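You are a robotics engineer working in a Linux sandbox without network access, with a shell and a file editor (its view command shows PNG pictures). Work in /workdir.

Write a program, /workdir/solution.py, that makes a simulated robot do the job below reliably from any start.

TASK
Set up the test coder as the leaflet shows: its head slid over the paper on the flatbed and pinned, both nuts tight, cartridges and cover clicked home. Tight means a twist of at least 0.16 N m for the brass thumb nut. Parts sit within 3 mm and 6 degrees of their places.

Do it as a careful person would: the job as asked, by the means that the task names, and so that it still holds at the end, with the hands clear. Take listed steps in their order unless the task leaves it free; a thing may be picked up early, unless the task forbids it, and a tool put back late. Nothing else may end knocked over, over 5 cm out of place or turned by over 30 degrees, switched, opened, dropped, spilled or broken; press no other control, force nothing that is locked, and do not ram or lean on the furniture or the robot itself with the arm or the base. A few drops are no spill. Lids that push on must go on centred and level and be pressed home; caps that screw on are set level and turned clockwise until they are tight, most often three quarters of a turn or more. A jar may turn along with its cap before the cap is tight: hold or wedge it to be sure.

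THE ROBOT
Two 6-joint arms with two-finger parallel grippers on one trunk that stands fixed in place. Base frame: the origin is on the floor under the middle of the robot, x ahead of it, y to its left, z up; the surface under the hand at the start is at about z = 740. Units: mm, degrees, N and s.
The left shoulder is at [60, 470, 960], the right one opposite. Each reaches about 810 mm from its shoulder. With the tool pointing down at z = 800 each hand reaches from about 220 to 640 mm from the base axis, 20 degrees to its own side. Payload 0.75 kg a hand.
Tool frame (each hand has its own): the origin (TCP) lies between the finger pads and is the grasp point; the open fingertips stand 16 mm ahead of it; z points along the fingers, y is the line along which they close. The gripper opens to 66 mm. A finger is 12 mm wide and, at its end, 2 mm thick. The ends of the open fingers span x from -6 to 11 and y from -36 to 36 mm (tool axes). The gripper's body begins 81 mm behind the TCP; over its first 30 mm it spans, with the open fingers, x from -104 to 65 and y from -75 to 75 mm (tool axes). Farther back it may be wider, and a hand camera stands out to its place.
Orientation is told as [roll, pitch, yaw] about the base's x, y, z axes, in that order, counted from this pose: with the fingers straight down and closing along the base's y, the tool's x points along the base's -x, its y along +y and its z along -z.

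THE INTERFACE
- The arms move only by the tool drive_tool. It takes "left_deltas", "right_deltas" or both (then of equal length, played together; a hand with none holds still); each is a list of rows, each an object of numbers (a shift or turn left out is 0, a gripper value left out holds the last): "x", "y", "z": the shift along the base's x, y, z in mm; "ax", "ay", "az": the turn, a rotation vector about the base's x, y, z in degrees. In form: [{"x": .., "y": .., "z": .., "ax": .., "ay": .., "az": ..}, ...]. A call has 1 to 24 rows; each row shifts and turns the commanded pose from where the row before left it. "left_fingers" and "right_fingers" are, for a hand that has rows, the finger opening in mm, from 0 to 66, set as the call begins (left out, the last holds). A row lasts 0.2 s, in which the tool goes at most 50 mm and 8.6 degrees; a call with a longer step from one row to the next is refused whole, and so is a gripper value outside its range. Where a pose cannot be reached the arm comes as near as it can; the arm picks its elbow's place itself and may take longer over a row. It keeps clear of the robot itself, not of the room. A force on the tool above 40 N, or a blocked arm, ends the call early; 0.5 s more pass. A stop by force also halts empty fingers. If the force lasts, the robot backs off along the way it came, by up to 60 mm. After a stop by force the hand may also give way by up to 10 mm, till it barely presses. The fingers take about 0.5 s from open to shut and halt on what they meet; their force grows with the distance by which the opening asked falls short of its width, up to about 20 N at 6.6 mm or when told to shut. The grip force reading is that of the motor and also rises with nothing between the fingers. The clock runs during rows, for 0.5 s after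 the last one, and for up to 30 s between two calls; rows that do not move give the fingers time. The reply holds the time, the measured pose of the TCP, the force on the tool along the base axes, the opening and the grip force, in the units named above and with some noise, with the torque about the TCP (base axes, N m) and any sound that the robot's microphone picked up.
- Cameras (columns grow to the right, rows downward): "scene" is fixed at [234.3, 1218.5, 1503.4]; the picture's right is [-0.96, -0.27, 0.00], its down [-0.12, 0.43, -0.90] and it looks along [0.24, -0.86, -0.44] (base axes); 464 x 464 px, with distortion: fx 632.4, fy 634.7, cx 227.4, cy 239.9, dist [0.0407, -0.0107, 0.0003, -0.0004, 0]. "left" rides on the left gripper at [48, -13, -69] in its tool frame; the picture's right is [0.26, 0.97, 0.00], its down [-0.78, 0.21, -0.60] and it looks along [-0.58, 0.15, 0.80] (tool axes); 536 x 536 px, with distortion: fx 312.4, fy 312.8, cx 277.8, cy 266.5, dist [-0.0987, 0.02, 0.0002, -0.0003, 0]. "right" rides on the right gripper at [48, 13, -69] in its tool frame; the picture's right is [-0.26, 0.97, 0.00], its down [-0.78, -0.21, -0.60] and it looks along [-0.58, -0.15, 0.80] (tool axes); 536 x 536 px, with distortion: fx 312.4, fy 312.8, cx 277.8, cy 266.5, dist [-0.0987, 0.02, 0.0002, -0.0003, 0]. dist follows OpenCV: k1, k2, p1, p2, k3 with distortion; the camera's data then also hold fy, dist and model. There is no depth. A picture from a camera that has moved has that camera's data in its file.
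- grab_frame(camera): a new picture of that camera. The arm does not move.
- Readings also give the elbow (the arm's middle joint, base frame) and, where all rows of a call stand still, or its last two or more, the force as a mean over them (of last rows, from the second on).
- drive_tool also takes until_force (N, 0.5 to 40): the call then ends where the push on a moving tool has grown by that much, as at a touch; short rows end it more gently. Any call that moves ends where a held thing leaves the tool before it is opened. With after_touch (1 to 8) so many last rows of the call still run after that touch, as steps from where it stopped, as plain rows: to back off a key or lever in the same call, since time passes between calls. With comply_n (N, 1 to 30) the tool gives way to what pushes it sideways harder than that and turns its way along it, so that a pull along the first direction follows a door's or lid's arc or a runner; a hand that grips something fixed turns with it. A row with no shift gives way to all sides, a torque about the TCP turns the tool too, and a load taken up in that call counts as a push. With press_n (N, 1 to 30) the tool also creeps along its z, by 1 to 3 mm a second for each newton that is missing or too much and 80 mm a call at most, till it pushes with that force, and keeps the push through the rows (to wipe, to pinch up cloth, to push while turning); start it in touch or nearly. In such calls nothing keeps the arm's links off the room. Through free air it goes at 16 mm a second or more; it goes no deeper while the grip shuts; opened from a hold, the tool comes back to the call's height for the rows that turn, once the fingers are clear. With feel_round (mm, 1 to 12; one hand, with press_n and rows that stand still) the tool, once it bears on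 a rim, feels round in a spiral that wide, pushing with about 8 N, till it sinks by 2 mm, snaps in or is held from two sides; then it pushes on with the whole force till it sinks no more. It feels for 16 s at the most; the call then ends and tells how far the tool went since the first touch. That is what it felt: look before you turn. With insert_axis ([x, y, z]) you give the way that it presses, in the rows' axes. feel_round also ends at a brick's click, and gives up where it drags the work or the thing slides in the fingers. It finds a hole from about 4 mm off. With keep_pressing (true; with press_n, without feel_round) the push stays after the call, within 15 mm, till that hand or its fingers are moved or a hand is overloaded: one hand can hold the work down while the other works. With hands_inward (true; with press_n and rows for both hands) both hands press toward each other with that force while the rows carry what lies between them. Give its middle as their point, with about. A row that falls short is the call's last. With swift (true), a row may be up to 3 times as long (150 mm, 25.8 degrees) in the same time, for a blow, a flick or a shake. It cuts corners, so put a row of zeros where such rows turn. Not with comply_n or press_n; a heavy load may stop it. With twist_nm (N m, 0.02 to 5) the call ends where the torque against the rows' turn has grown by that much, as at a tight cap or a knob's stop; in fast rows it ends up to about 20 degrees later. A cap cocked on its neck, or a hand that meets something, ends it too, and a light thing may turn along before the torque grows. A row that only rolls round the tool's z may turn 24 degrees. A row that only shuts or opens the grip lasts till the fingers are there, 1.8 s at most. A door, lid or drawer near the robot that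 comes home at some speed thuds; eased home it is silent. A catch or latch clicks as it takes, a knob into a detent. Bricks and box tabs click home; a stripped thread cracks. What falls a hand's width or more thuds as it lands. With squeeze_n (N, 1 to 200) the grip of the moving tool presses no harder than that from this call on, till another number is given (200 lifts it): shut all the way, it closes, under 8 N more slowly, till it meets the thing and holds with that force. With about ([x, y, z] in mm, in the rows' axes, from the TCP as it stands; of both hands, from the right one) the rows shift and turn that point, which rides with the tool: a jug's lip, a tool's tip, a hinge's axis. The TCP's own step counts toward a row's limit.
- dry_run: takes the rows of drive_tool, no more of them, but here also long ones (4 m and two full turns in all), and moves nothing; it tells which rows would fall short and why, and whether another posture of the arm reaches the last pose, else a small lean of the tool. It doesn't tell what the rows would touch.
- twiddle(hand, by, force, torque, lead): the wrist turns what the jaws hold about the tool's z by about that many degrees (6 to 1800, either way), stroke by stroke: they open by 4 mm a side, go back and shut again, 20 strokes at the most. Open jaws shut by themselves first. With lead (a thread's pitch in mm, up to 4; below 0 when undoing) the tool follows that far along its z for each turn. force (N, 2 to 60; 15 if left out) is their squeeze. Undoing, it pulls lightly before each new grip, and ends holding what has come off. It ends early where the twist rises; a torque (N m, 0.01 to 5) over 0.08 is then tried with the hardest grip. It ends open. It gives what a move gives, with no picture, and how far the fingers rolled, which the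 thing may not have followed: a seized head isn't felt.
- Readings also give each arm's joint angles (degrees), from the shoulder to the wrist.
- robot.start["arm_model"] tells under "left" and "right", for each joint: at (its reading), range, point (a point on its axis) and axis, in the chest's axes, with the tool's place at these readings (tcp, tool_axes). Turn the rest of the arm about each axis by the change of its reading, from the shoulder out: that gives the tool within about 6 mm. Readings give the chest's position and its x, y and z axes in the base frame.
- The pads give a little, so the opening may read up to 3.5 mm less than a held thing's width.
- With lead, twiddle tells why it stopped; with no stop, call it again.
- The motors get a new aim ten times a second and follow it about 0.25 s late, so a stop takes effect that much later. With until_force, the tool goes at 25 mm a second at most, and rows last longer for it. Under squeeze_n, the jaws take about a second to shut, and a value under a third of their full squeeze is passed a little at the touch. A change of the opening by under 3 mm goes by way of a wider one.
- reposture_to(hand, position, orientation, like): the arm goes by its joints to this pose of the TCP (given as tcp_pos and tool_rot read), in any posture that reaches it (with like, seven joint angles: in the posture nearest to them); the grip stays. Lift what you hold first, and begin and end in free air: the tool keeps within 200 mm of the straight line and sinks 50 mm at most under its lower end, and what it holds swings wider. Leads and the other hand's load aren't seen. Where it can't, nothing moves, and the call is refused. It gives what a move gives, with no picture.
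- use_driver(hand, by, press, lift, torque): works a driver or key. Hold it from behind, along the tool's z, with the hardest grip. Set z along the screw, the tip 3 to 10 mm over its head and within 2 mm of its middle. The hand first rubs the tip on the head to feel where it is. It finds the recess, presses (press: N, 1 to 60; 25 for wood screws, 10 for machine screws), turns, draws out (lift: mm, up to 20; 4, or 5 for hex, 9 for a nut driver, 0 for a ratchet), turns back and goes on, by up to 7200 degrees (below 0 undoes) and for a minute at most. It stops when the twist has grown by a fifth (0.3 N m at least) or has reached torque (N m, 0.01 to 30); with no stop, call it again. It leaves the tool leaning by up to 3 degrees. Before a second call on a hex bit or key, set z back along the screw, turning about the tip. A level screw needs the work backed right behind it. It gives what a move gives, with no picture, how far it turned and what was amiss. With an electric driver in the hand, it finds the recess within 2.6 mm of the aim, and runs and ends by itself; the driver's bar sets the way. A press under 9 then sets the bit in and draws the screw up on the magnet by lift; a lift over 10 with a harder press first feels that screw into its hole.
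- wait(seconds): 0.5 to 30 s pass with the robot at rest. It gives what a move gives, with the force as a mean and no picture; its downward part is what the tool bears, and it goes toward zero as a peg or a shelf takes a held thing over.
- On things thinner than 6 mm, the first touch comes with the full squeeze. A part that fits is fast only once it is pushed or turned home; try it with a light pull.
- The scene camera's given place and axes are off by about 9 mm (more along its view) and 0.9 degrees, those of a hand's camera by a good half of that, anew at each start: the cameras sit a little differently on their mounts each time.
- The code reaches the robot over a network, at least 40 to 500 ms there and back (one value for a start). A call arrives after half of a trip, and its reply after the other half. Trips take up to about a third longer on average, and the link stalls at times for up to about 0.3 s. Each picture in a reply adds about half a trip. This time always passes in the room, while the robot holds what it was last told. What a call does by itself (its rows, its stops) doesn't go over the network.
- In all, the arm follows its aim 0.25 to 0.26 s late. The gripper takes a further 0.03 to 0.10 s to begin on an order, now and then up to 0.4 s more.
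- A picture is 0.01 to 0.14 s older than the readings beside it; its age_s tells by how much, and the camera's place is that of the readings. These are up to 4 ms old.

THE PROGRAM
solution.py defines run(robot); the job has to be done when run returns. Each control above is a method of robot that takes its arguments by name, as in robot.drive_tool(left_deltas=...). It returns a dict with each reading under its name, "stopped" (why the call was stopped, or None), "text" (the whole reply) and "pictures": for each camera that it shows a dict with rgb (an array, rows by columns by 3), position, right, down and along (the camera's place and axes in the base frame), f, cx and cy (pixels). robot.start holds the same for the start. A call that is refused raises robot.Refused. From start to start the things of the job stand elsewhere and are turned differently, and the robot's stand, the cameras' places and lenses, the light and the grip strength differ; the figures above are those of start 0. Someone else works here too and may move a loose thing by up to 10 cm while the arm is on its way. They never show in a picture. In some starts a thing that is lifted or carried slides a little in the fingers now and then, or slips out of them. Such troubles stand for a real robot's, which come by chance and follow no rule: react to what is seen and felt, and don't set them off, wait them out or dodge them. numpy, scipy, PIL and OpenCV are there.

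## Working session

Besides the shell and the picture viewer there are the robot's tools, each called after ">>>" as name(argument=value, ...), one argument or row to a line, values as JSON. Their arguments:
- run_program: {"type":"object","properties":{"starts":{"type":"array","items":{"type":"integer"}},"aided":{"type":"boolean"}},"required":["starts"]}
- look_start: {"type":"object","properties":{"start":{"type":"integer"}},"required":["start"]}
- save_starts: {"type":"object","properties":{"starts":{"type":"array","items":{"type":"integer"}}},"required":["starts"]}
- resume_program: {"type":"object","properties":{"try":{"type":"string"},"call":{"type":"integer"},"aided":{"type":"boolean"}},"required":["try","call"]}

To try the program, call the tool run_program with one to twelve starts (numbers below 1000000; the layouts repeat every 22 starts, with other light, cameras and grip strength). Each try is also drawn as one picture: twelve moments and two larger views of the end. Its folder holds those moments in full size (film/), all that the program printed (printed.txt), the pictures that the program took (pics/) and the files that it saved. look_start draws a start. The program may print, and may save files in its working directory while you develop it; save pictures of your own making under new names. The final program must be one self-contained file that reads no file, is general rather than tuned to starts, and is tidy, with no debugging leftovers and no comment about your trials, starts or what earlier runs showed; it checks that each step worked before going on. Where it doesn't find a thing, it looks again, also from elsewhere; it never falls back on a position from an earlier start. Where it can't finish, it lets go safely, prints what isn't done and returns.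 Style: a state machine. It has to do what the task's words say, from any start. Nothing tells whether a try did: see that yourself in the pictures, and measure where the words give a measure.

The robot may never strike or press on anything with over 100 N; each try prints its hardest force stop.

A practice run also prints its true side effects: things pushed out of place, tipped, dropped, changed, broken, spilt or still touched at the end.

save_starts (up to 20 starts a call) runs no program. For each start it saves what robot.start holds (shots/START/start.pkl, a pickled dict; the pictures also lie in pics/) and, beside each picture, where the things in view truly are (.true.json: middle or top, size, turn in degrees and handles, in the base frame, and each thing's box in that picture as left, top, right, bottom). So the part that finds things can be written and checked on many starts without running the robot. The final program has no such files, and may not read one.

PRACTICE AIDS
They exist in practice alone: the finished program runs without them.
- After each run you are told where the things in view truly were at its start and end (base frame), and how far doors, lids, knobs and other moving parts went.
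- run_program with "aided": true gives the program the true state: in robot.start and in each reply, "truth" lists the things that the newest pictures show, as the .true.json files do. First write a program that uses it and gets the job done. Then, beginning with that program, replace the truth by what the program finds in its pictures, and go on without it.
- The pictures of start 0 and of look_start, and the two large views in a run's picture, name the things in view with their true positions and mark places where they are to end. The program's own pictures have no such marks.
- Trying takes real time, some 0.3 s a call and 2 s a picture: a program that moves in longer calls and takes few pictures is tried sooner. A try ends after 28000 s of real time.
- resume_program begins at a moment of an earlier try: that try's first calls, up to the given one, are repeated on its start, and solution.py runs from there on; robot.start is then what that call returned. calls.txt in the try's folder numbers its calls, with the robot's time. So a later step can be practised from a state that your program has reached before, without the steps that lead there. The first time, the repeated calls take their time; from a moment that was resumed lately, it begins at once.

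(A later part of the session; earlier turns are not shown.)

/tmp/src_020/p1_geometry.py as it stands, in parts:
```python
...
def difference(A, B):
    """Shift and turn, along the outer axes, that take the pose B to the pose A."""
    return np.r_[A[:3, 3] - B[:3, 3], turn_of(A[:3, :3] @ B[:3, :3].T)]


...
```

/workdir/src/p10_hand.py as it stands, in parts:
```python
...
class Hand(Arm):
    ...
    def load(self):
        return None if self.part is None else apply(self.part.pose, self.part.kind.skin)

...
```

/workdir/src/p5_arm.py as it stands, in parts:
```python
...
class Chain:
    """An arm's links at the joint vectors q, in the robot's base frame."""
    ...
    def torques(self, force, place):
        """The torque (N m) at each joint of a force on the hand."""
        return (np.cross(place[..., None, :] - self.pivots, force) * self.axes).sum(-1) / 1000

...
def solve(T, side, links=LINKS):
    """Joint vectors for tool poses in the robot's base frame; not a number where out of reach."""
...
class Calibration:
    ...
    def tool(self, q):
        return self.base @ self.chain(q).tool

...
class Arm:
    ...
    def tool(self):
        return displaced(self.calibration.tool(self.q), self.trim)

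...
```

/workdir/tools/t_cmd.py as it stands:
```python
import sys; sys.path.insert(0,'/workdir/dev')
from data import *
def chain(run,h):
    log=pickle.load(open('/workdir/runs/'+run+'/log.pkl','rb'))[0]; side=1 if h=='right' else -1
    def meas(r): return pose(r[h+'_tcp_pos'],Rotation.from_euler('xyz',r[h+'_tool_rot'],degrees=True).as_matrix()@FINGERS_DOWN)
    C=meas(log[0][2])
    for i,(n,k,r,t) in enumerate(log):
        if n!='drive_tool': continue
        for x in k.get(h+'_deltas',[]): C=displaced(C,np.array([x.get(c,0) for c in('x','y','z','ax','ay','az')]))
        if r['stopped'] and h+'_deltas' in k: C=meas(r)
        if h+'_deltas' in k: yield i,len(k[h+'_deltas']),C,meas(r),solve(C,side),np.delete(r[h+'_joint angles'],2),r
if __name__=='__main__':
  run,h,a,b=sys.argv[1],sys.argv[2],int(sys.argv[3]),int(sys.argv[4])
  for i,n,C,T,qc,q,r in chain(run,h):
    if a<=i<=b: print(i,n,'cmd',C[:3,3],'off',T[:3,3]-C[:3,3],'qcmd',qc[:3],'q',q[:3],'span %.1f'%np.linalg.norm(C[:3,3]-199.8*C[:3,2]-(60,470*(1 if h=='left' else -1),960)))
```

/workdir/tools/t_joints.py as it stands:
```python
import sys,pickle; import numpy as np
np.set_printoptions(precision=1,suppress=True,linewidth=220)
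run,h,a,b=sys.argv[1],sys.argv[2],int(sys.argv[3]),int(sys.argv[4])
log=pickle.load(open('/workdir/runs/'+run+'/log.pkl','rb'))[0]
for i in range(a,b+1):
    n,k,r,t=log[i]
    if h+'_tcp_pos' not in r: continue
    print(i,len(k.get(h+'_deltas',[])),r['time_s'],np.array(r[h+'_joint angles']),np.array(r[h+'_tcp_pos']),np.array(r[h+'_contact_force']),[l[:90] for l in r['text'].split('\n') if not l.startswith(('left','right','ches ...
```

View /workdir/view/a.png

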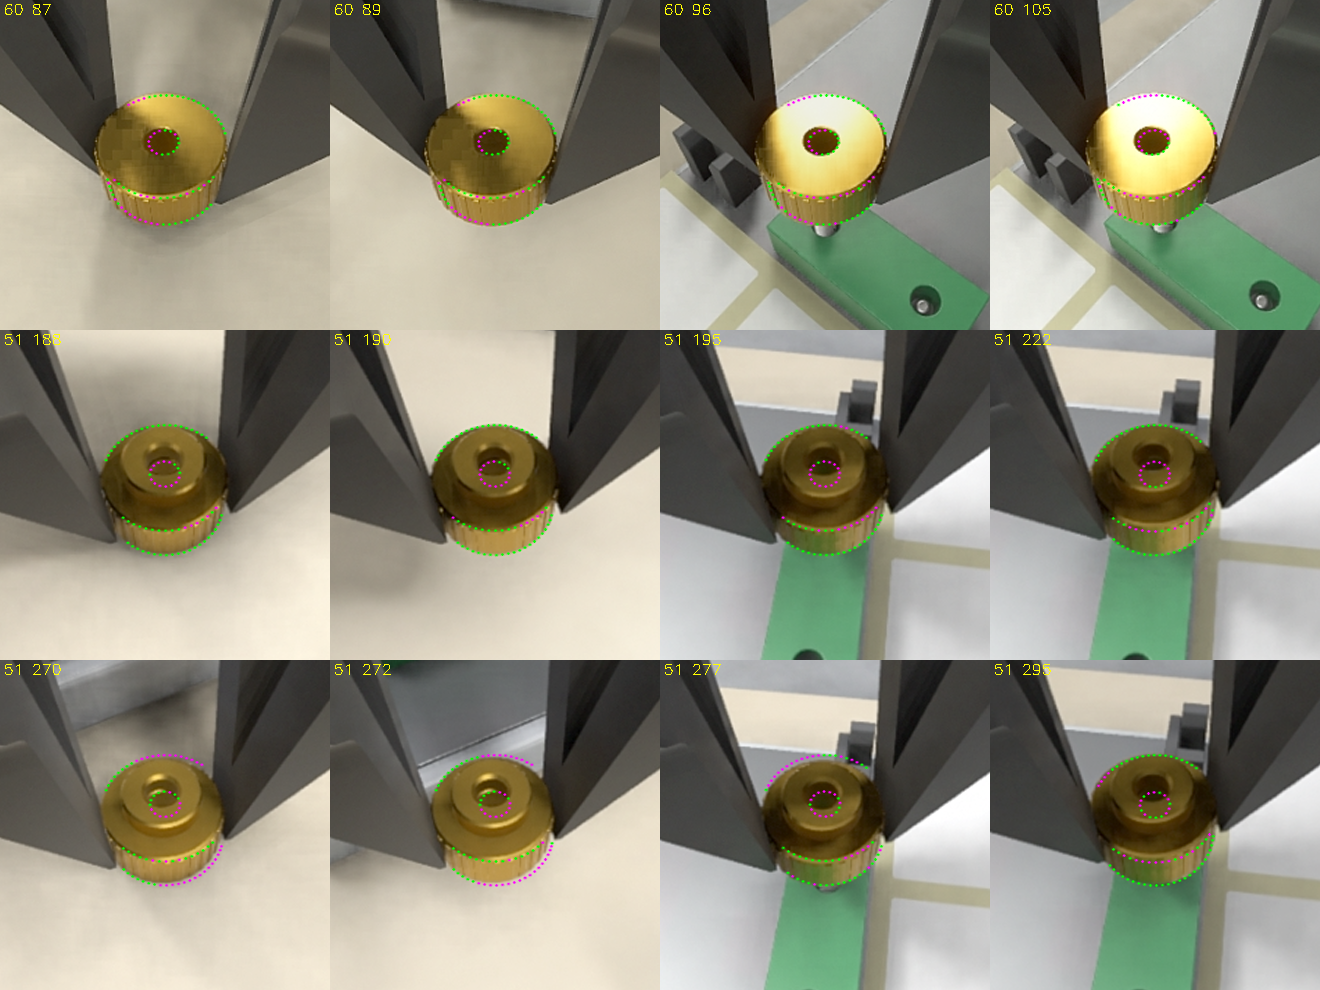

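```bash
cd /workdir/tools; python3 t_cmd.py 025_start60 left 82 110 2>&1 | cut -c1-140; python3 t_joints.py 025_start60 left 97 102 | cut -c1-140;  python3 t_joints.py 025_start60 left 181 184 | cut -c1-140; python3 t_cmd.py 025_start60 left 181 184 2>&1 | cut -c1-140; cd ..; sed -n 1,72p src/p7_parts.py; grep -n "PINCH\b.*=" src/p3_gripper.py
```

```text
82 6 cmd [352.1 -60.3 786.2] off [-2.8  6.9 -4.1] qcmd [57.9 63.5 37.6] q [58.  63.5 38.4] span 590.0
83 5 cmd [350.  -58.4 773.3] off [-2.2  6.  -7.8] qcmd [58.  64.2 38.8] q [58.2 64.4 39.8] span 588.5
84 4 cmd [357.5 -65.4 793.2] off [ -6.4   8.2 -21.8] qcmd [57.7 62.8 37.9] q [58.1 64.2 39.1] span 589.6
85 5 cmd [352.9 -57.2 772.8] off [-3.5  4.2 -4.1] qcmd [57.7 64.3 38.7] q [58.1 64.2 39.5] span 588.6
86 2 cmd [352.9 -57.2 772.8] off [-3.2  4.3 -4.2] qcmd [57.7 64.3 38.7] q [58.  64.3 39.5] span 588.6
88 7 cmd [354.1 -60.9 837.7] off [ -4.6   7.9 -23.6] qcmd [57.7 58.8 37.2] q [58.  60.6 37.9] span 590.5
90 24 cmd [ 302.5  304.9 1092.8] off [ 1.6 -2.  -1.1] qcmd [ 34.5 -12.6  97.5] q [ 33.9 -12.1  97.3] span 442.1
91 24 cmd [343.8 257.2 846.1] off [-2.   1.4  3.2] qcmd [ 33.3  11.1 120.4] q [ 33.2  11.1 119.5] span 351.2
92 4 cmd [341.4 258.6 823.2] off [-1.8  1.3  3.8] qcmd [ 33.2  13.7 122.4] q [ 33.2  13.4 121.7] span 342.6
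94 14 cmd [341.4 258.6 823.2] off [-2.   3.   1.5] qcmd [ 32.6  14.  121.9] q [ 32.9  13.8 121.9] span 344.5
95 4 cmd [344.3 262.6 818.6] off [-2.6  2.   3.3] qcmd [ 32.   14.6 122.2] q [ 32.4  14.2 122. ] span 343.3
97 4 cmd [343.2 260.8 814. ] off [-1.7  2.5  2.7] qcmd [ 32.4  15.2 122.5] q [ 32.7  14.6 122.6] span 341.9
98 4 cmd [348.1 259.  815. ] off [-5.7  3.6  1.2] qcmd [ 32.   15.6 121.7] q [ 32.7  14.9 122.4] span 345.7
99 23 cmd [345.1 260.7 807.9] off [-3.2  2.7  1.8] qcmd [ 32.2  16.5 122.1] q [ 32.7  16.  122.2] span 343.7
100 14 cmd [345.1 260.7 807.9] off [1.6 7.  1.5] qcmd [ 32.8  16.2 122.6] q [ 32.   16.2 122. ] span 341.7
101 6 cmd [355.2 261.1 824.1] off [-7.   5.3 -6.5] qcmd [ 32.   14.1 121.6] q [ 32.   15.3 121.3] span 346.1
102 5 cmd [356.3 259.8 835.6] off [-7.   5.8 -7. ] qcmd [ 32.1  12.7 120.7] q [ 32.   13.7 120.7] span 349.7
103 14 cmd [356.3 259.8 835.6] off [-4.   2.6 -4. ] qcmd [ 31.5  13.1 120.2] q [ 31.9  13.6 120.2] span 351.8
104 6 cmd [342.7 260.7 818.4] off [-1.7  2.7  2.8] qcmd [ 32.2  14.6 122.3] q [ 32.5  14.1 122.3] span 342.9
106 4 cmd [348.8 258.2 817.5] off [-6.   4.5  1.1] qcmd [ 32.3  15.3 121.5] q [ 32.6  14.7 121.9] span 346.4
107 4 cmd [343.4 262.  811.3] off [-2.   1.7  3.5] qcmd [ 32.2  15.6 122.6] q [ 32.6  15.  122.6] span 341.6
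108 23 cmd [345.8 261.4 807.9] off [-4.  3.  2.] qcmd [ 32.1  16.3 122.4] q [ 32.7  15.8 122.6] span 342.6
109 14 cmd [345.8 261.4 807.9] off [0.4 7.2 1.6] qcmd [ 32.6  16.1 122.6] q [ 31.8  16.  122.3] span 341.4
110 6 cmd [355.1 262.4 824.2] off [-8.   5.3 -6.8] qcmd [ 31.8  14.  121.7] q [ 31.8  15.  121.8] span 345.6
97 4 228.4 [ 32.7  14.6   0.  122.6   9.8  39.9 149.8] [341.5 263.3 816.7] [ 1.7 -0.4  1.5] []
98 4 229.8 [ 32.7  14.9   0.  122.4  10.   39.9 149.5] [342.4 262.6 816.2] [-5.5  2.2  2.6] []
99 23 235.0 [ 32.7  16.    0.  122.2   9.7  39.5 149.4] [341.9 263.4 809.7] [ 1.4 -0.3  0.6] []
100 14 238.4 [  32.    16.2    0.   122.     9.    39.5 -149.6] [346.7 267.7 809.4] [3.7 1.5 2. ] []
101 6 240.2 [  32.    15.3    0.   121.3    8.7   41.  -149.4] [348.2 266.4 817.6] [-0.3 -1.3 -4.9] []
102 5 241.8 [  32.    13.7    0.   120.7    8.4   42.8 -149.3] [349.3 265.6 828.6] [-0.4  0.  -4.7] []
181 4 418.6 [ 32.8  15.3   0.  122.1   9.6  40.3 150.5] [341.7 262.8 814.7] [-1.4  1.2  1.6] []
182 23 423.8 [ 32.7  16.1   0.  122.    9.9  39.6 150.1] [343.  262.3 810. ] [-1.   0.5  3.5] []
183 14 427.3 [  33.4   16.5    0.   121.6    9.2   40.1 -148.7] [341.3 259.9 809.1] [-2.6 -0.4  7.3] []
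184 6 429.1 [  33.6   16.4    0.   121.1    8.9   41.3 -148.5] [340.2 259.5 811.2] [  0.6  -2.1 -23.5] []
181 4 cmd [344.3 258.9 811.1] off [-2.6  3.9  3.6] qcmd [ 32.5  16.  122. ] q [ 32.8  15.3 122.1] span 344.1
182 23 cmd [346.9 258.3 807.7] off [-3.9  4.   2.3] qcmd [ 32.4  16.8 121.6] q [ 32.7  16.1 122. ] span 345.9
183 14 cmd [346.9 258.3 807.7] off [-5.6  1.6  1.4] qcmd [ 33.   16.6 122. ] q [ 33.4  16.5 121.6] span 344.3
184 6 cmd [351.  251.8 823.8] off [-10.8   7.7 -12.6] qcmd [ 33.6  14.7 120.7] q [ 33.6  16.4 121.1] span 349.6
from p6_sight import *  # local
# ---------------------------------------------------------------------------------------------
# The loose parts. A part's frame has its origin under its middle and z up, as it ends.
# ---------------------------------------------------------------------------------------------

KEYS = {"green": (-0.65, 0.75, -0.1), "yellow": (0.45, 0.35, -0.8), "orange": (0.75, -0.05, -0.7),
        "red": (0.8, -0.4, -0.4), "blue": (-0.6, -0.2, 0.8), "dark": (0, 0, 0)}


class Grasp:
    """A tool pose in a part's frame, with the part's width between the fingers."""

    def __init__(self, T, width, cost=0.0, is_rough=False):
        self.pose, self.width, self.cost, self.is_rough = T, width, cost, is_rough


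def grasps_round(point, axis, width, cost=0.0, pinch=PINCH):
    """The grasps that pinch at the point along the axis, from every side."""
    grasps = []
    for lean, y in itertools.product(np.arange(-180, 180, 7.5), (axis, -axis)):
        z = turn(lean * axis) @ (EY if axis is EZ else -EZ)
        R = np.c_[np.cross(y, z), y, z]
        grasps.append(Grasp(pose(point - R @ pinch, R), width, cost))
    return grasps


class Kind:
    """What is known of a sort of part.

    `grips` lists places to pinch it: the point, the closing axis, the width there and a cost;
    a place that costs more than 3 only serves for a rough grasp.
    `twins` are the turns about its axis that leave it the same, `stances` the ways it can rest,
    and `double` is a turn after which it looks much the same, save for white `lettering` at some points.
    """

    def __init__(self, name, colour, shape, grips, twins, stances, double=None, lettering=None):
        self.name, self.colour, self.shape, self.double, self.lettering = name, colour, shape, double, lettering
        self.grips = [(*grip, 0.0)[:4] for grip in grips]
        self.grasps = [grasp for grip in self.grips if grip[3] <= 3 for grasp in grasps_round(*grip)]
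        self.twins = np.array(twins)
        self.is_round = len(twins) > 2
        self.level_grip = 0.14 if self.is_round else 0.7
        self.points = np.vstack(shape.corners)
        self.middle = (self.points.min(0) + self.points.max(0)) / 2
        self.height = self.points[:, 2].max()
        self.radius = np.linalg.norm(self.points - self.middle, axis=1).max()
        self.insides = [c.mean(0) + 0.7 * ((c[:, None] + c).reshape(-1, 3)[::1 + len(c) // 4] / 2 - c.mean(0))
                        for c in shape.corners[:2]]
        self.skin = shape.edges[::max(1, len(shape.edges) // 60), Shape.PLACE]
        self.stances = [self.resting(turn(stance)) for stance in stances]

    def resting(self, R):
        middle = R @ self.middle
        return pose((-middle[0], -middle[1], -(self.points @ R.T)[:, 2].min()), R)


ROUND = [spin(a) for a in range(0, 360, 15)]
EITHER_WAY = [spin(0), spin(180)]


def guide_kind():
    s = Shape(2.0).box(-27.9, 27.9, -10.9, 10.9, 0, 16, key=KEYS["green"])
    s.hole(-16, 0, 3.4, 16).hole(16, 0, 3.4, 16)
    grips = [((0, 0, 9.5), EY, 22), ((0, 0, 12.5), EY, 22, 1.5), ((0, 0, 9.5), EX, 56, 1.5), ((0, 0, 8), EZ, 16, 1)]
    grips += [((x, 0, 11), EY, 22, 2.5) for x in (-18, 18)]
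    return Kind("paper guide", "green", s, grips, EITHER_WAY, [(0, 0, 0), (90, 0, 0)])


def nut_kind():
    s = Shape(1.5).cylinder(0, 0, 12.8, 6, 17.3).hole(0, 0, 3.1, 17.3).cylinder(0, 0, 7, 0, 6, weight=0.3, head=0)
    grips = [((0, 0, z), EY, 26, cost, PINCH * EZ) for z, cost in ((12, 0), (14, 1.5))]
    return Kind("thumb nut", "yellow", s, grips, ROUND, [(0, 0, 0), (180, 0, 0), (90, 0, 0)])
8:PINCH = np.array([2.5, 0.0, 10.0])
```

```bash
cd /workdir/tools; cat > /tmp/s.py <<'E'
import sys; sys.path.insert(0,'/workdir/tools')
from t_cmd import *
np.set_printoptions(precision=2,suppress=True,linewidth=200)
run,h,a,b=sys.argv[1],sys.argv[2],int(sys.argv[3]),int(sys.argv[4]); side=1 if h=='right' else -1
for i,n,C,T,qc,q,r in chain(run,h):
    if a<=i<=b:
        q=solve(T,side); c=Chain(q,side); F=np.array(r[h+'_contact_force']); M=np.array(r[h+'_moment'])
        tau=c.torques(F,c.tool[:3,3])+c.axes@M
        aim=q-c.sag()-GIVE*tau
        print(i,n,'slackF',-GIVE*tau,'aimF-cmd',aim-qc,'pose',difference(Chain(aim,side).tool,C))
E
python3 /tmp/s.py 025_start60 left 0 14; python3 /tmp/s.py 025_start60 left 88 112
```

```text
2 7 slackF [ 0.03 -0.03 -0.26  0.18 -0.63 -0.01] aimF-cmd [-0.23 -1.35 -0.07  0.29 -0.88  0.13] pose [ 1.34 -0.19  8.13 -1.16 -1.95  0.5 ]
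4 10 slackF [-0.03  0.02 -0.17 -0.07 -0.63  0.02] aimF-cmd [-0.31 -1.34 -0.07  0.7  -0.53  0.14] pose [-0.21 -0.18  8.69 -1.95 -0.63  0.45]
6 7 slackF [-0.   -0.18 -0.38 -0.06 -1.24  0.02] aimF-cmd [-0.15 -1.73 -0.02  0.43 -1.14 -0.1 ] pose [ 0.41 -1.27 15.22 -2.78 -0.92 -0.04]
8 10 slackF [-0.01  0.12  0.15  0.01  0.31 -0.01] aimF-cmd [-0.37 -0.85 -0.21  1.01  0.66 -0.04] pose [-1.61  2.56  8.33 -0.8   0.72  0.17]
10 14 slackF [-0.09  0.01  0.32  0.07  1.02 -0.02] aimF-cmd [-0.59  0.9  -1.66  1.11  2.86 -0.87] pose [-3.6   1.52  1.05 -0.48  2.47  0.87]
12 7 slackF [-0.01 -0.01  0.3   0.01  0.95 -0.01] aimF-cmd [-0.27  1.33 -2.15  0.38  3.47 -0.39] pose [-2.83  0.19  1.3  -0.85  2.53 -0.1 ]
14 2 slackF [ 0.02 -0.03  0.23  0.03  0.79 -0.01] aimF-cmd [-0.26  1.19 -2.12  0.54  3.14 -0.4 ] pose [-1.93 -0.34  2.14 -0.92  2.08 -0.14]
88 7 slackF [-0.12 -0.4  -0.15 -0.04  0.2   0.01] aimF-cmd [ 0.18  0.09 -0.21 -1.02  0.94  0.54] pose [-0.22  3.14 -0.62  1.26 -0.33  0.09]
90 24 slackF [ 0.02 -0.03  0.25  0.02  0.87  0.03] aimF-cmd [-0.57 -0.04 -0.58  1.09  0.74 -0.35] pose [-1.29 -0.19  3.24 -0.82  0.71  0.11]
91 24 slackF [-0.01  0.11  0.11  0.    0.01  0.02] aimF-cmd [-0.05 -0.65 -1.19 -0.26  2.5   0.44] pose [ 0.61 -0.36  8.5   0.31  0.61  0.02]
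92 4 slackF [-0.03  0.15  0.16 -0.02  0.1   0.05] aimF-cmd [-0.04 -0.92 -0.84 -0.43  2.26  0.37] pose [ 0.34 -0.    8.41  0.28  0.42 -0.18]
94 14 slackF [ 0.   -0.03 -0.02 -0.05  0.07 -0.05] aimF-cmd [ 0.34 -1.12 -0.44 -1.82  1.2   1.62] pose [ 1.55  0.74  7.86  0.76 -0.71 -0.19]
95 4 slackF [ 0.01  0.07  0.05 -0.   -0.05 -0.01] aimF-cmd [ 0.46 -1.22 -0.56 -1.7   1.6   1.91] pose [ 0.72 -0.19  8.89  0.74 -0.43  0.  ]
97 4 slackF [ 0.04  0.08  0.11 -0.02  0.09 -0.03] aimF-cmd [ 0.42 -1.28 -0.18 -1.82  1.03  2.11] pose [ 0.66  0.63  7.87  0.7  -0.68  0.21]
98 4 slackF [-0.09  0.   -0.27 -0.03 -0.73  0.03] aimF-cmd [ 0.57 -1.49  0.01 -2.07  0.18  2.56] pose [ 2.23 -0.39  8.59  0.47 -1.48  0.44]
99 23 slackF [0.02 0.03 0.07 0.04 0.05 0.02] aimF-cmd [ 0.56 -1.2  -0.24 -2.01  1.28  2.17] pose [-0.19  0.45  7.54  0.92 -0.49 -0.05]
100 14 slackF [0.16 0.15 0.19 0.31 0.32 0.07] aimF-cmd [-0.67 -0.61 -0.8  -0.87  2.38  1.38] pose [2.   4.54 6.1  0.74 0.81 1.12]
101 6 slackF [-0.05 -0.22 -0.1  -0.1   0.13 -0.03] aimF-cmd [-0.03  0.1  -0.75 -0.93  2.47  1.  ] pose [-2.46  2.91  1.49  1.25  1.46  0.08]
102 5 slackF [-0.   -0.23 -0.14 -0.02  0.04 -0.02] aimF-cmd [-0.07  0.02 -0.55 -0.67  2.04  0.77] pose [-2.25  2.77  1.38  1.    1.22  0.14]
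103 14 slackF [ 0.02 -0.1   0.19  0.    0.57  0.  ] aimF-cmd [ 0.48 -0.31 -0.26 -1.45  1.59  1.19] pose [-3.23  1.62  2.22  1.26  0.55 -0.49]
104 6 slackF [-0.    0.09  0.04 -0.02  0.04 -0.01] aimF-cmd [ 0.3  -1.28 -0.3  -1.69  1.09  1.64] pose [ 1.4   0.73  8.29  0.61 -0.74 -0.05]
106 4 slackF [-0.04  0.   -0.19 -0.06 -0.57 -0.03] aimF-cmd [ 0.28 -1.33 -0.13 -1.53  0.98  1.79] pose [ 0.78  0.88  8.16  0.52 -0.67  0.26]
107 4 slackF [-0.04  0.11  0.09 -0.04 -0.01  0.03] aimF-cmd [ 0.33 -1.34 -0.28 -1.53  1.14  1.81] pose [ 1.12  0.12  8.62  0.49 -0.65  0.18]
108 23 slackF [-0.   -0.04 -0.16  0.05 -0.28  0.  ] aimF-cmd [ 0.59 -1.39 -0.31 -2.12  0.97  2.11] pose [ 1.61 -0.59  9.    0.69 -1.04 -0.19]
109 14 slackF [0.13 0.16 0.16 0.24 0.18 0.04] aimF-cmd [-0.7  -0.76 -0.55 -0.75  2.12  0.8 ] pose [1.57 4.77 6.17 0.61 0.64 0.69]
110 6 slackF [ 0.04 -0.27 -0.14  0.07  0.11 -0.02] aimF-cmd [ 0.02 -0.13 -0.35 -0.32  1.95  0.4 ] pose [-3.55  1.85  1.61  0.75  1.28 -0.07]
111 5 slackF [ 0.   -0.27 -0.12  0.01  0.17 -0.01] aimF-cmd [-0.08  0.08 -0.46 -0.49  2.07  0.49] pose [-3.11  2.82  0.72  0.97  1.41 -0.  ]
112 14 slackF [ 0.04 -0.13  0.09 -0.06  0.46 -0.06] aimF-cmd [ 0.4  -0.36 -0.32 -1.63  1.81  1.46] pose [-3.03  2.42  2.65  1.39  0.64 -0.28]
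```

```bash
cd /workdir/tools; cat > /tmp/r.py <<'E'
import sys; sys.path.insert(0,'/workdir/tools')
from t_cmd import *
np.set_printoptions(precision=1,suppress=True,linewidth=200)
for run in sys.argv[1:]:
  log=pickle.load(open('/workdir/runs/'+run+'/log.pkl','rb'))[0]
  for h in ('left','right'):
    side=1 if h=='right' else -1; prev=None; stops=0
    for i,n,C,T,qc,q,r in chain(run,h):
        k=log[i][1]; rows=np.array([[x.get(c,0) for c in('x','y','z','ax','ay','az')] for x in k[h+'_deltas']])
        q=solve(T,side); c=Chain(q,side); F=np.array(r[h+'_contact_force']); M=np.array(r[h+'_moment'])
        A=Chain(q-c.sag()-GIVE*(c.torques(F,c.tool[:3,3])+c.axes@M),side).tool
        if prev is not None and np.abs(rows[:,:3]).sum()<0.01 and abs(rows[:,5].sum())>200:
            print(run[-2:],h,i,stops,'q',q[[0,1,2,4]].round(0),'dq',q-prev[0],'dT',T[:3,3]-prev[1][:3,3],'dAim',A[:3,3]-prev[2][:3,3],'w',r[h+'_gripper_width'])
        prev=q,T,A; stops+=bool(r['stopped'])
E
python3 /tmp/r.py 025_start60 025_start45 | head -70
```

```text
60 left 94 0 q [ 33.  14. 122.  42.] dq [ -0.3   0.3   0.1   0.1  -0.1 293.8] dT [-0.2  1.7 -2.3] dAim [ 1.2  0.7 -0.5] w 24.6
60 left 100 0 q [ 32.  16. 122.  40.] dq [  -0.8    0.2   -0.2   -0.6   -0.1 -299.2] dT [ 4.8  4.3 -0.3] dAim [ 2.2  4.1 -1.4] w 24.6
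60 left 103 0 q [ 32.  14. 120.  43.] dq [ -0.   -0.1  -0.5   0.6  -0.  298.1] dT [ 3.  -3.2  3. ] dAim [-1.  -1.1  0.8] w 24.6
60 left 109 0 q [ 32.  16. 122.  39.] dq [  -0.9    0.2   -0.3   -0.1    0.1 -299.9] dT [ 4.4  4.2 -0.4] dAim [-0.   5.4 -2.8] w 24.6
60 left 112 0 q [ 32.  13. 121.  43.] dq [ -0.   -0.4  -0.3   0.2   0.  300.3] dT [ 2.5 -1.8  3.6] dAim [ 0.1 -0.4  1.9] w 24.6
60 left 118 0 q [ 32.  16. 122.  40.] dq [  -0.7    0.1   -0.3   -0.4    0.3 -299.4] dT [3.5 3.9 0.3] dAim [4.7 2.4 0.6] w 24.6
60 left 121 0 q [ 32.  13. 121.  43.] dq [ -0.1  -0.2  -0.4   0.5  -0.1 296.3] dT [ 2.6 -2.5  2.7] dAim [-0.9 -0.6  0.3] w 24.6
60 left 127 0 q [ 32.  16. 122.  39.] dq [  -0.8    0.2   -0.1   -0.4   -0.4 -299.9] dT [ 4.3  4.4 -1.1] dAim [-1.5  5.9 -3.5] w 24.6
60 left 130 0 q [ 31.  13. 121.  42.] dq [ -0.2  -0.1  -0.7   0.5   0.5 299.5] dT [ 3.4 -2.   3.5] dAim [0.6 1.2 0.7] w 24.6
60 left 136 0 q [ 32.  16. 122.  39.] dq [  -0.5    0.2   -0.3   -0.6   -0.1 -299.4] dT [4.2 2.7 0. ] dAim [ 2.3  3.1 -0.3] w 24.6
60 left 139 0 q [ 32.  13. 121.  43.] dq [ -0.1  -0.1  -0.4   0.5   0.2 298.6] dT [ 1.4 -1.8  2.2] dAim [-2.8  0.3 -0.6] w 24.6
60 left 145 0 q [ 32.  16. 122.  40.] dq [  -0.6    0.1   -0.4   -0.4    0.5 -299.5] dT [3.  3.2 0.4] dAim [ 0.7  2.6 -0.8] w 24.6
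60 left 148 0 q [ 32.  13. 120.  43.] dq [ -0.   -0.3  -0.2   0.2  -0.4 298.8] dT [ 2.9 -2.2  3. ] dAim [-2.3  1.2 -0.3] w 24.6
60 left 154 0 q [ 32.  16. 122.  40.] dq [  -0.7    0.1   -0.2    0.1   -0.  -300.1] dT [3.8 2.5 0.5] dAim [ 1.6  2.3 -0.6] w 24.6
60 left 177 0 q [ 33.  14. 121.  43.] dq [ -0.3   0.4  -0.7   0.6   0.4 293.9] dT [ 2.5 -1.6  0.3] dAim [-1.6  1.1 -1.7] w 24.3
60 left 183 0 q [ 33.  17. 122.  40.] dq [   0.7    0.4   -0.4   -0.6    0.5 -299.1] dT [-1.7 -2.4 -0.9] dAim [-2.1 -1.1 -2.5] w 24.3
60 left 189 0 q [ 33.  14. 121.  42.] dq [ -0.2  -0.1   0.1   0.6   0.1 298.1] dT [-0.2  0.3  0.3] dAim [ 1.3 -0.8  0.8] w 42.7
60 left 194 0 q [ 33.  17. 121.  40.] dq [   0.3    0.2   -0.1   -1.     0.1 -298.4] dT [-0.4  0.2 -1. ] dAim [-2.3  0.4 -1.3] w 24.2
60 left 197 0 q [ 33.  14. 121.  42.] dq [ -0.1  -0.1  -0.2   0.1   0.2 299.8] dT [ 0.8 -0.4  1.4] dAim [ 1.2 -0.4  1.3] w 42.2
60 left 202 0 q [ 33.  17. 122.  40.] dq [   0.4    0.3   -0.2   -0.4    0.1 -298.7] dT [-0.9 -1.5 -1.1] dAim [-0.9 -0.7 -2.4] w 24.2
60 left 205 0 q [ 33.  15. 121.  42.] dq [ -0.1  -0.3  -0.1   0.6   0.3 299.3] dT [ 0.1 -0.9  2.1] dAim [ 0.1 -0.8  1.5] w 42.5
60 left 210 0 q [ 33.  17. 122.  39.] dq [   0.3    0.2   -0.2   -0.5    0.2 -298.7] dT [-0.8 -0.7 -0.9] dAim [-1.8  0.3 -1.5] w 24.3
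60 left 213 0 q [ 33.  15. 121.  41.] dq [ -0.3  -0.3  -0.    0.3  -0.1 299.1] dT [1.6 0.1 1.8] dAim [1.5 0.2 1.6] w 42.3
60 left 218 0 q [ 33.  17. 121.  39.] dq [  -0.1    0.4   -0.4   -0.2    0.5 -299.3] dT [ 0.9  0.7 -1. ] dAim [-1.3  1.8 -1.9] w 24.3
60 left 221 0 q [ 33.  15. 122.  41.] dq [ -0.2  -0.2   0.3   0.2   0.2 298.3] dT [-1.6  1.7  0.1] dAim [2.6 0.1 1.6] w 42.1
60 left 226 0 q [ 33.  17. 122.  39.] dq [   0.3    0.3   -0.3   -0.2    0.3 -298.7] dT [-0.9 -1.3 -0.9] dAim [-0.9 -1.5  0.3] w 24.4
60 left 229 0 q [ 33.  15. 121.  40.] dq [ -0.1  -0.3   0.1   0.1  -0.4 300.1] dT [ 2.  -0.3  1.6] dAim [ 1.3 -0.4  1.4] w 42.3
60 left 234 0 q [ 33.  17. 122.  39.] dq [  -0.     0.2   -0.3    0.     0.4 -276.4] dT [ 0.   0.1 -0.6] dAim [-0.6  0.7 -0.6] w 24.2
60 left 238 0 q [ 33.  15. 122.  41.] dq [ -0.2  -0.2   0.2   0.5  -0.2 298.8] dT [-0.4  0.1  0.3] dAim [-1.2  1.  -0.8] w 42.4
60 left 244 0 q [ 33.  17. 122.  38.] dq [ -0.1   0.1  -0.2   0.2  -0.1 -81. ] dT [ 1.2 -0.5  0.1] dAim [ 3.9 -2.2  3. ] w 24.4
60 left 286 1 q [ 46.  28. 102.  48.] dq [   0.3    0.3   -0.4    0.6    0.4 -300.2] dT [-2.2 -2.8 -0.3] dAim [-5.3  2.3 -5.7] w 24.1
60 left 292 1 q [ 46.  26. 100.  50.] dq [ -0.2  -0.4  -0.1   0.1  -0.2 296.7] dT [ 2.5 -1.   3.3] dAim [-1.   3.4 -0.7] w 42.6
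60 left 297 1 q [ 46.  28. 101.  48.] dq [   0.     0.2   -0.1   -0.4    0.  -299.1] dT [ 0.3  0.6 -1.1] dAim [-0.5  1.5 -1. ] w 24.1
60 left 300 1 q [ 46.  26. 101.  50.] dq [ -0.1  -0.3  -0.1  -0.2   0.1 300.4] dT [ 1.7 -0.2  2.5] dAim [0.  1.6 0.8] w 42.2
60 left 305 1 q [ 46.  28. 101.  48.] dq [  -0.1    0.3   -0.3    0.5    0.2 -299.8] dT [-0.2 -0.7 -0.9] dAim [-0.2 -1.  -0.4] w 24.1
60 left 308 1 q [ 46.  27. 101.  50.] dq [  0.1  -0.3  -0.   -0.1  -0.1 299.8] dT [ 0.3 -1.3  2.5] dAim [ 0.9 -1.6  2.4] w 42.2
60 left 313 1 q [ 46.  28. 101.  48.] dq [  -0.1    0.1    0.     0.    -0.2 -299.4] dT [ 0.6  0.4 -1. ] dAim [-2.   2.2 -2.7] w 24.0
60 left 316 1 q [ 46.  27. 101.  50.] dq [ -0.1  -0.3  -0.1   0.2  -0.  299.8] dT [ 1.4 -1.2  3. ] dAim [-0.9  1.8 -0. ] w 42.2
60 left 321 1 q [ 46.  28. 101.  48.] dq [   0.     0.1   -0.    -0.1   -0.1 -299.3] dT [ 0.1  0.1 -0.9] dAim [ 0.9 -0.4  0.7] w 24.2
60 left 324 1 q [ 46.  27. 101.  50.] dq [  0.1  -0.4  -0.2   0.1   0.1 299. ] dT [ 0.3 -1.9  3.8] dAim [-0.6 -2.8  3.5] w 42.4
60 left 329 1 q [ 46.  28. 101.  48.] dq [   0.     0.2   -0.1   -0.1    0.2 -299.1] dT [ 0.   0.2 -1. ] dAim [ 0.5  0.5 -0. ] w 24.3
60 left 332 1 q [ 46.  27. 101.  50.] dq [ -0.   -0.1  -0.   -0.1   0.3 299.4] dT [-0.4  0.7  0.9] dAim [ 1.8 -0.3  1.2] w 42.1
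60 left 337 1 q [ 46.  28. 101.  48.] dq [   0.1    0.1   -0.1    0.1    0.  -276.7] dT [-0.6 -0.7 -0.7] dAim [ 0.8 -1.   0.9] w 24.5
60 left 341 1 q [ 46.  27. 100.  50.] dq [  0.2  -0.3  -0.1  -0.2   0.1 300.2] dT [ 0.  -1.3  2.8] dAim [-1.1 -0.3  1.4] w 42.5
60 left 346 1 q [ 46.  29. 101.  48.] dq [  0.1   0.1  -0.2  -0.1   0.3 -76.1] dT [-0.5  0.1 -0.3] dAim [-2.5  2.  -0.4] w 24.4
45 right 104 0 q [55. 59. 43. 78.] dq [ -0.1   0.1   0.   -0.3  -0.7 299.7] dT [ 3.2  0.5 -1. ] dAim [-5.8 -8.1 -9.2] w 24.6
45 right 110 0 q [55. 58. 40. 80.] dq [  -0.1   -0.7    0.5    0.5   -0.2 -300.4] dT [-0.3  0.7  4.8] dAim [-1.7 -2.8  1.3] w 42.5
45 right 115 0 q [55. 60. 41. 79.] dq [  0.3  -0.1   0.5  -0.9  -0.6 300.1] dT [-0.2  0.1 -1.4] dAim [-4.3 -4.4 -6.7] w 24.1
45 right 118 0 q [55. 59. 39. 81.] dq [  -0.2   -0.7   -0.1    0.2    0.3 -299.3] dT [1.5 0.6 8. ] dAim [1.1 0.5 6.5] w 42.1
45 right 127 0 q [55. 59. 42. 78.] dq [  0.1  -0.6   1.2  -0.3  -1.  299.8] dT [-0.1 -0.3 -0.5] dAim [ 6.   6.3 10. ] w 24.4
45 right 130 0 q [55. 58. 41. 80.] dq [  -0.    -0.6    0.7    0.4   -0.7 -300. ] dT [-0.5  1.3  2.4] dAim [0.1 2.7 3.3] w 41.9
45 right 137 0 q [55. 59. 42. 78.] dq [  0.1  -0.6   1.3  -0.5  -1.2 299.9] dT [ 0.5 -0.4 -0.4] dAim [1.6 1.  2.9] w 24.0
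45 right 140 0 q [55. 58. 40. 81.] dq [  -0.2   -1.2   -0.9    0.6    0.9 -299.7] dT [ 2.3  3.1 16.8] dAim [ 5.2  7.8 19.1] w 42.1
45 right 149 0 q [55. 60. 41. 79.] dq [ -0.1   0.5  -0.8  -0.2   0.6 299.7] dT [ 1.8 -1.  -0.7] dAim [4.8 6.8 6.3] w 24.3
45 right 152 0 q [55. 59. 40. 80.] dq [  -0.    -0.2   -0.4    0.5    0.6 -300.6] dT [-0.8  1.1  4.7] dAim [-0.5  2.7  4.1] w 42.4
45 right 157 0 q [55. 60. 40. 79.] dq [  0.2  -0.1   0.3  -0.4  -0.2 299.6] dT [-0.9  0.3 -0.6] dAim [ 3.3  6.3 10. ] w 24.3
45 right 160 0 q [55. 59. 40. 80.] dq [  -0.1   -0.4   -0.4    0.4    0.5 -299.1] dT [0.1 1.  5.9] dAim [-1.3 -1.3  1.7] w 42.3
45 right 167 0 q [55. 60. 41. 79.] dq [  0.   -0.3   0.4   0.   -0.3 276.5] dT [-0.2  0.4  1.2] dAim [-1.6 -3.3 -3.3] w 23.9
45 right 171 0 q [55. 59. 40. 80.] dq [   0.1   -0.5   -0.2   -0.3    0.2 -299.4] dT [0.5 1.  5.6] dAim [-2.7 -2.5  0.7] w 42.1
45 right 176 0 q [55. 60. 41. 79.] dq [-0.1  0.   0.   0.2  0.2 85.1] dT [-0.4 -0.8 -0.4] dAim [ 6.7  8.3 15. ] w 24.0
45 right 215 1 q [47. 38. 83. 59.] dq [ -0.2   0.2  -0.2  -0.3   0.2 299.2] dT [ 2.5 -1.7 -0.3] dAim [ 1.1 -2.7 -2.7] w 24.5
45 right 221 1 q [47. 37. 82. 61.] dq [  -0.    -0.3   -0.6    0.     0.2 -299.1] dT [2.4 2.6 5.3] dAim [1.8 0.5 3.4] w 42.4
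45 right 226 1 q [47. 38. 83. 58.] dq [ -0.    0.1   0.1  -0.3  -0.2 299.6] dT [ 0.8 -1.  -1. ] dAim [1.9 0.2 1.4] w 24.2
45 right 229 1 q [47. 37. 82. 60.] dq [   0.1   -0.1   -0.4   -0.1    0.1 -299.6] dT [0.6 2.2 2.5] dAim [-2.2  0.6 -0.2] w 42.2
45 right 234 1 q [47. 38. 83. 59.] dq [  0.    0.1  -0.   -0.1  -0.  299.3] dT [ 0.1 -0.2 -1. ] dAim [ 0.2 -1.6 -0.2] w 24.5
45 right 237 1 q [47. 37. 82. 60.] dq [  -0.    -0.3   -0.1   -0.1    0.3 -298.6] dT [ 0.5 -0.2  2.8] dAim [-0.8 -2.3  0.1] w 42.1
45 right 242 1 q [47. 38. 83. 59.] dq [ -0.1   0.    0.    0.1  -0.2 299.6] dT [ 0.4 -0.1 -0.6] dAim [-0.4 -1.3 -1.7] w 24.4
45 right 245 1 q [47. 37. 83. 59.] dq [  -0.    -0.    -0.4   -0.1   -0.  -300.3] dT [2.1 1.5 2. ] dAim [-0.7 -1.1 -1.2] w 42.7
45 right 250 1 q [47. 38. 83. 59.] dq [ -0.1   0.2  -0.2  -0.1   0.2 299.5] dT [ 0.6 -0.6 -1.1] dAim [-1.3 -4.2 -3.6] w 24.6
45 right 253 1 q [47. 37. 82. 60.] dq [   0.1   -0.1   -0.6   -0.1    0.2 -298.3] dT [1.9 2.9 3.8] dAim [ 0.6 -0.4  1.5] w 42.1
```

```bash
cd /workdir; sed -n '/^class Shape/,/^def /p' src/p1_geometry.py | head -110; sed -n '/^def likeness/,/^def fit_part/p' src/p9_find.py; sed -n 72,118p src/p7_parts.py; cat tools/t_target.py
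```

```text
class Shape:
    """Convex solids, with points along the edges that a camera may see of them.

    An edge point is a row of: place, tangent, the normals of the two faces that meet there, the
    way out of the thing, a colour key (inside less outside; zero for any contrast), the weight as
    an outline and the weight as a crease.
    """

    PLACE, TANGENT, FACE_A, FACE_B, OUT, KEY = (slice(k, k + 3) for k in range(0, 18, 3))
    OUTLINE, CREASE = 18, 19

    def __init__(self, step=3.0):
        self.step = step
        self.edges = np.zeros((0, 20))
        self.solids = []
        self.corners = []

    def line(self, a, b, face_a, face_b, out, key, outline, crease, frame):
        a, b = np.asarray(a, float), np.asarray(b, float)
        count = max(1, int(np.linalg.norm(b - a) / self.step + 0.5))
        places = a + np.outer((np.arange(count) + 0.5) / count, b - a)
        ways = np.array([unit(b - a), face_a, face_b, unit(out)]) @ frame[:3, :3].T
        rest = np.r_[ways.ravel(), key, outline, crease]
        self.edges = np.vstack([self.edges, np.c_[apply(frame, places), np.tile(rest, (count, 1))]])

    def prism(self, outline, z0, z1, key=(0, 0, 0), weight=1.0, crease=0.6, foot=1.0, head=1.0,
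              frame=np.eye(4)):
        """A solid over a convex counter-clockwise outline; one of many sides counts as round."""
        outline = np.asarray(outline, float)
        ahead = np.roll(outline, -1, 0)
        normals = unit(np.c_[(ahead - outline)[:, ::-1] * (1, -1), np.zeros(len(outline))])
        is_round = len(outline) > 12
        for a, b, n, before in zip(outline, ahead, normals, np.roll(normals, 1, 0)):
            for z, cap, share in ((z0, -EZ, foot), (z1, EZ, head)):
                if weight * share:
                    self.line((*a, z), (*b, z), n, cap, n + cap, key, weight * share, crease * share, frame)
            if weight:
                self.line((*a, z0), (*a, z1), n, before, n + before, key, weight,
                          0 if is_round else crease, frame)
        keep = slice(None, None, max(1, len(outline) // 12) if is_round else 1)
        planes = np.c_[normals, -(normals[:, :2] * outline).sum(1)][keep]
        planes = np.vstack([planes, (0, 0, -1, z0), (0, 0, 1, -z1)])
        self.solids.append(planes @ inverse(frame))
        self.corners.append(apply(frame, [(*p, z) for p in outline[keep] for z in (z0, z1)]))
        return self

    def box(self, x0, x1, y0, y1, z0, z1, **style):
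        return self.prism(rectangle(x0, x1, y0, y1), z0, z1, **style)

    def cylinder(self, x, y, r, z0, z1, **style):
        return self.prism(circle(x, y, r, 32 if r > 5 else 16), z0, z1, **style)

    def hull(self, points):
        """A solid round these points, with no edges to look for."""
        points = np.asarray(points, float)
        self.solids.append(np.unique(ConvexHull(points).equations.round(5), axis=0))
        self.corners.append(points)
        return self

    def patch(self, outline, z, key=(0, 0, 0), weight=1.0, sides=None, frame=np.eye(4)):
        """A flat mark on a face whose normal is the frame's z."""
        for k, (a, b) in enumerate(zip(outline, np.roll(outline, -1, 0))):
            if sides is None or k in sides:
                out = (b[1] - a[1], a[0] - b[0], 0)
                self.line((*a, z), (*b, z), EZ, EZ, out, key, weight, weight, frame)
        return self

    def hole(self, x, y, r, z, weight=1.5, frame=np.eye(4)):
        return self.patch(circle(x, y, r, 16 if r < 6 else 28), z, DARK, weight, frame=frame)

    def at(self, T):
        moved = Shape(self.step)
        moved.edges = self.edges.copy()
        moved.edges[:, :15] = (self.edges[:, :15].reshape(-1, 3) @ T[:3, :3].T).reshape(-1, 15)
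        moved.edges[:, self.PLACE] += T[:3, 3]
        back = inverse(T)
        moved.solids = [planes @ back for planes in self.solids]
        moved.corners = [apply(T, c) for c in self.corners]
        return moved

    def __add__(self, other):
        both = Shape(self.step)
        both.edges = np.vstack([self.edges, other.edges])
        both.solids = self.solids + other.solids
        both.corners = self.corners + other.corners
        return both


DARK = (-0.58, -0.58, -0.58)
BRIGHT = (0.58, 0.58, 0.58)


def stacked(solids):
def likeness(views, kind, fit, solids):
    """How much the views look as if the fitted part were there, from 0 to 1."""
    coloured = max(cover_of(views, apply(fit.pose, kind.insides[0]), kind.colour, solids), default=0)
    bare = np.mean([np.mean(cover_of(views, apply(fit.pose, points), "table", solids) or 0) for points in kind.insides])
    return fit.share * min(1, 0.5 + coloured / 0.6) * (1 - 0.5 * bare) * fit.expected / (fit.expected + 3)


def fit_part(views, kind, T, solids, reaches=(6, 4, 3, 2), spread=RESTING):
    return Kind("thumb nut", "yellow", s, grips, ROUND, [(0, 0, 0), (180, 0, 0), (90, 0, 0)])


def roller_kind():
    axle = shifted(ALONG_Y, (0, 0, 11))
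    s = Shape(2.0).cylinder(0, 0, 11, -49, 49, frame=axle)
    s.cylinder(0, 0, 4, 49, 60.5, frame=axle, foot=0).cylinder(0, 0, 4, -60.5, -49, frame=axle, head=0)
    return Kind("roller", "dark", s, [((0, 0, 10), EX, 22)], EITHER_WAY, [(0, 0, 0)])


def pin_kind():
    s = Shape(1.5).cylinder(0, 0, 9.9, 28, 48, key=KEYS["orange"], head=0.6).cylinder(0, 0, 4, 5, 28, foot=0.5, head=0)
    s.cylinder(0, 0, 2.3, 0, 5, weight=0.5, head=0).cylinder(0, 0, 8, 48, 50, key=KEYS["orange"], weight=0.6, foot=0)
    grips = [((0, 0, 38.5), EY, 20), ((0, 0, 44), EY, 20, 2), ((0, 0, 16), EY, 8, 3.1), ((0, 0, 9), EY, 8, 4)]
    end_for_end = pose((0, 0, 77)) @ spin(180, EX)
    return Kind("lock pin", "orange", s, grips, ROUND, [(0, 90, 0), (180, 0, 0)], end_for_end)


def eye_kind():
    s = Shape(1.5).cylinder(0, 0, 11.9, 24, 47, key=KEYS["yellow"]).cylinder(0, 0, 9, 0, 24, head=0, foot=0.3)
    s.cylinder(0, 0, 5, 47, 49, weight=0.5, foot=0.5)
    grips = [((0, 0, 36), EY, 24), ((0, 0, 41), EY, 24, 1)]
    end_for_end = pose((0, 0, 71)) @ spin(180, EX)
    return Kind("photo eye", "yellow", s, grips, ROUND, [(0, 0, 0), (0, 90, 0), (180, 0, 0)], end_for_end)


def cartridge_kind(name, colour):
    s = Shape(2.0).box(-19.8, 19.8, -9.9, 9.9, 0, 60, key=KEYS[colour])
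    for side in EITHER_WAY:
        s.patch(rectangle(-16.2, 16.2, 16.7, 44.9), 9.9, BRIGHT, frame=side @ ALONG_Y)
    grips = [((0, 0, z), axis, width, cost) for z, cost in ((46, 0), (54, 1.5)) for axis, width in ((EX, 40), (EY, 20))]
    grips += [((side * x, 0, z), EY, 20, cost) for side in (1, -1) for x, z, cost in ((12, 53, 3), (17, 56, 6))]
    return Kind(name + " cartridge", colour, s, grips, EITHER_WAY, [(0, 0, 0), (90, 0, 0), (0, 90, 0)],
                pose((0, 0, 60)) @ spin(180, EY), grid(np.arange(-12, 13, 2), (-10, 10), (48.5, 50, 51.5)))


def cover_kind():
    profile = [(-24.4, 0), (24.4, 0), (24.4, 50.2), (-5.7, 50.2), (-24.4, 33.5)]
    s = Shape(2.0).prism(profile, -38.4, 38.4, frame=ALONG_Y)
    s.patch(rectangle(-34.4, 34.4, 21.5, 27.2), 24.4, BRIGHT, 1.5, frame=FACING_ROBOT)
    grips = [((0, 0, 22), EX, 49), ((0, 0, 28), EX, 49, 0.7)] + [((0, y, 27), EX, 49, 3) for y in (-24, 24)]
    return Kind("cover", "dark", s, grips, [spin(0)],
                [(0, 0, 0), (0, 90, 0), (0, -90, 0), (90, 0, 0), (-90, 0, 0), (180, 0, 0)], spin(180))


GUIDE, NUT, ROLLER, PIN, EYE, COVER = guide_kind(), nut_kind(), roller_kind(), pin_kind(), eye_kind(), cover_kind()
BLACK, BLUE, RED = cartridge_kind("black", "dark"), cartridge_kind("blue", "blue"), cartridge_kind("red", "red")
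# overlays of the fitted target in the close looks: run:call ...
import sys; sys.path.insert(0,'/workdir/dev')
from data import *
K={k.name:k for k in STOCK}; ims=[]
for a in sys.argv[1:]:
    run,c=a.split(':'); log,notes,vs=load(run); v=[v for v in vs if v['call']==int(c)][0]; w=mkview(log,v); k=K[v['target'][0]]; T=v['target'][1]
    im=crop(w,apply(T,k.middle),k.radius+8,330,k.shape.at(T)); cv2.putText(im,a[-12:],(3,14),0,.5,(255,255,0)); ims.append(im)
sheet(ims,4,'/workdir/view/a.png')
```

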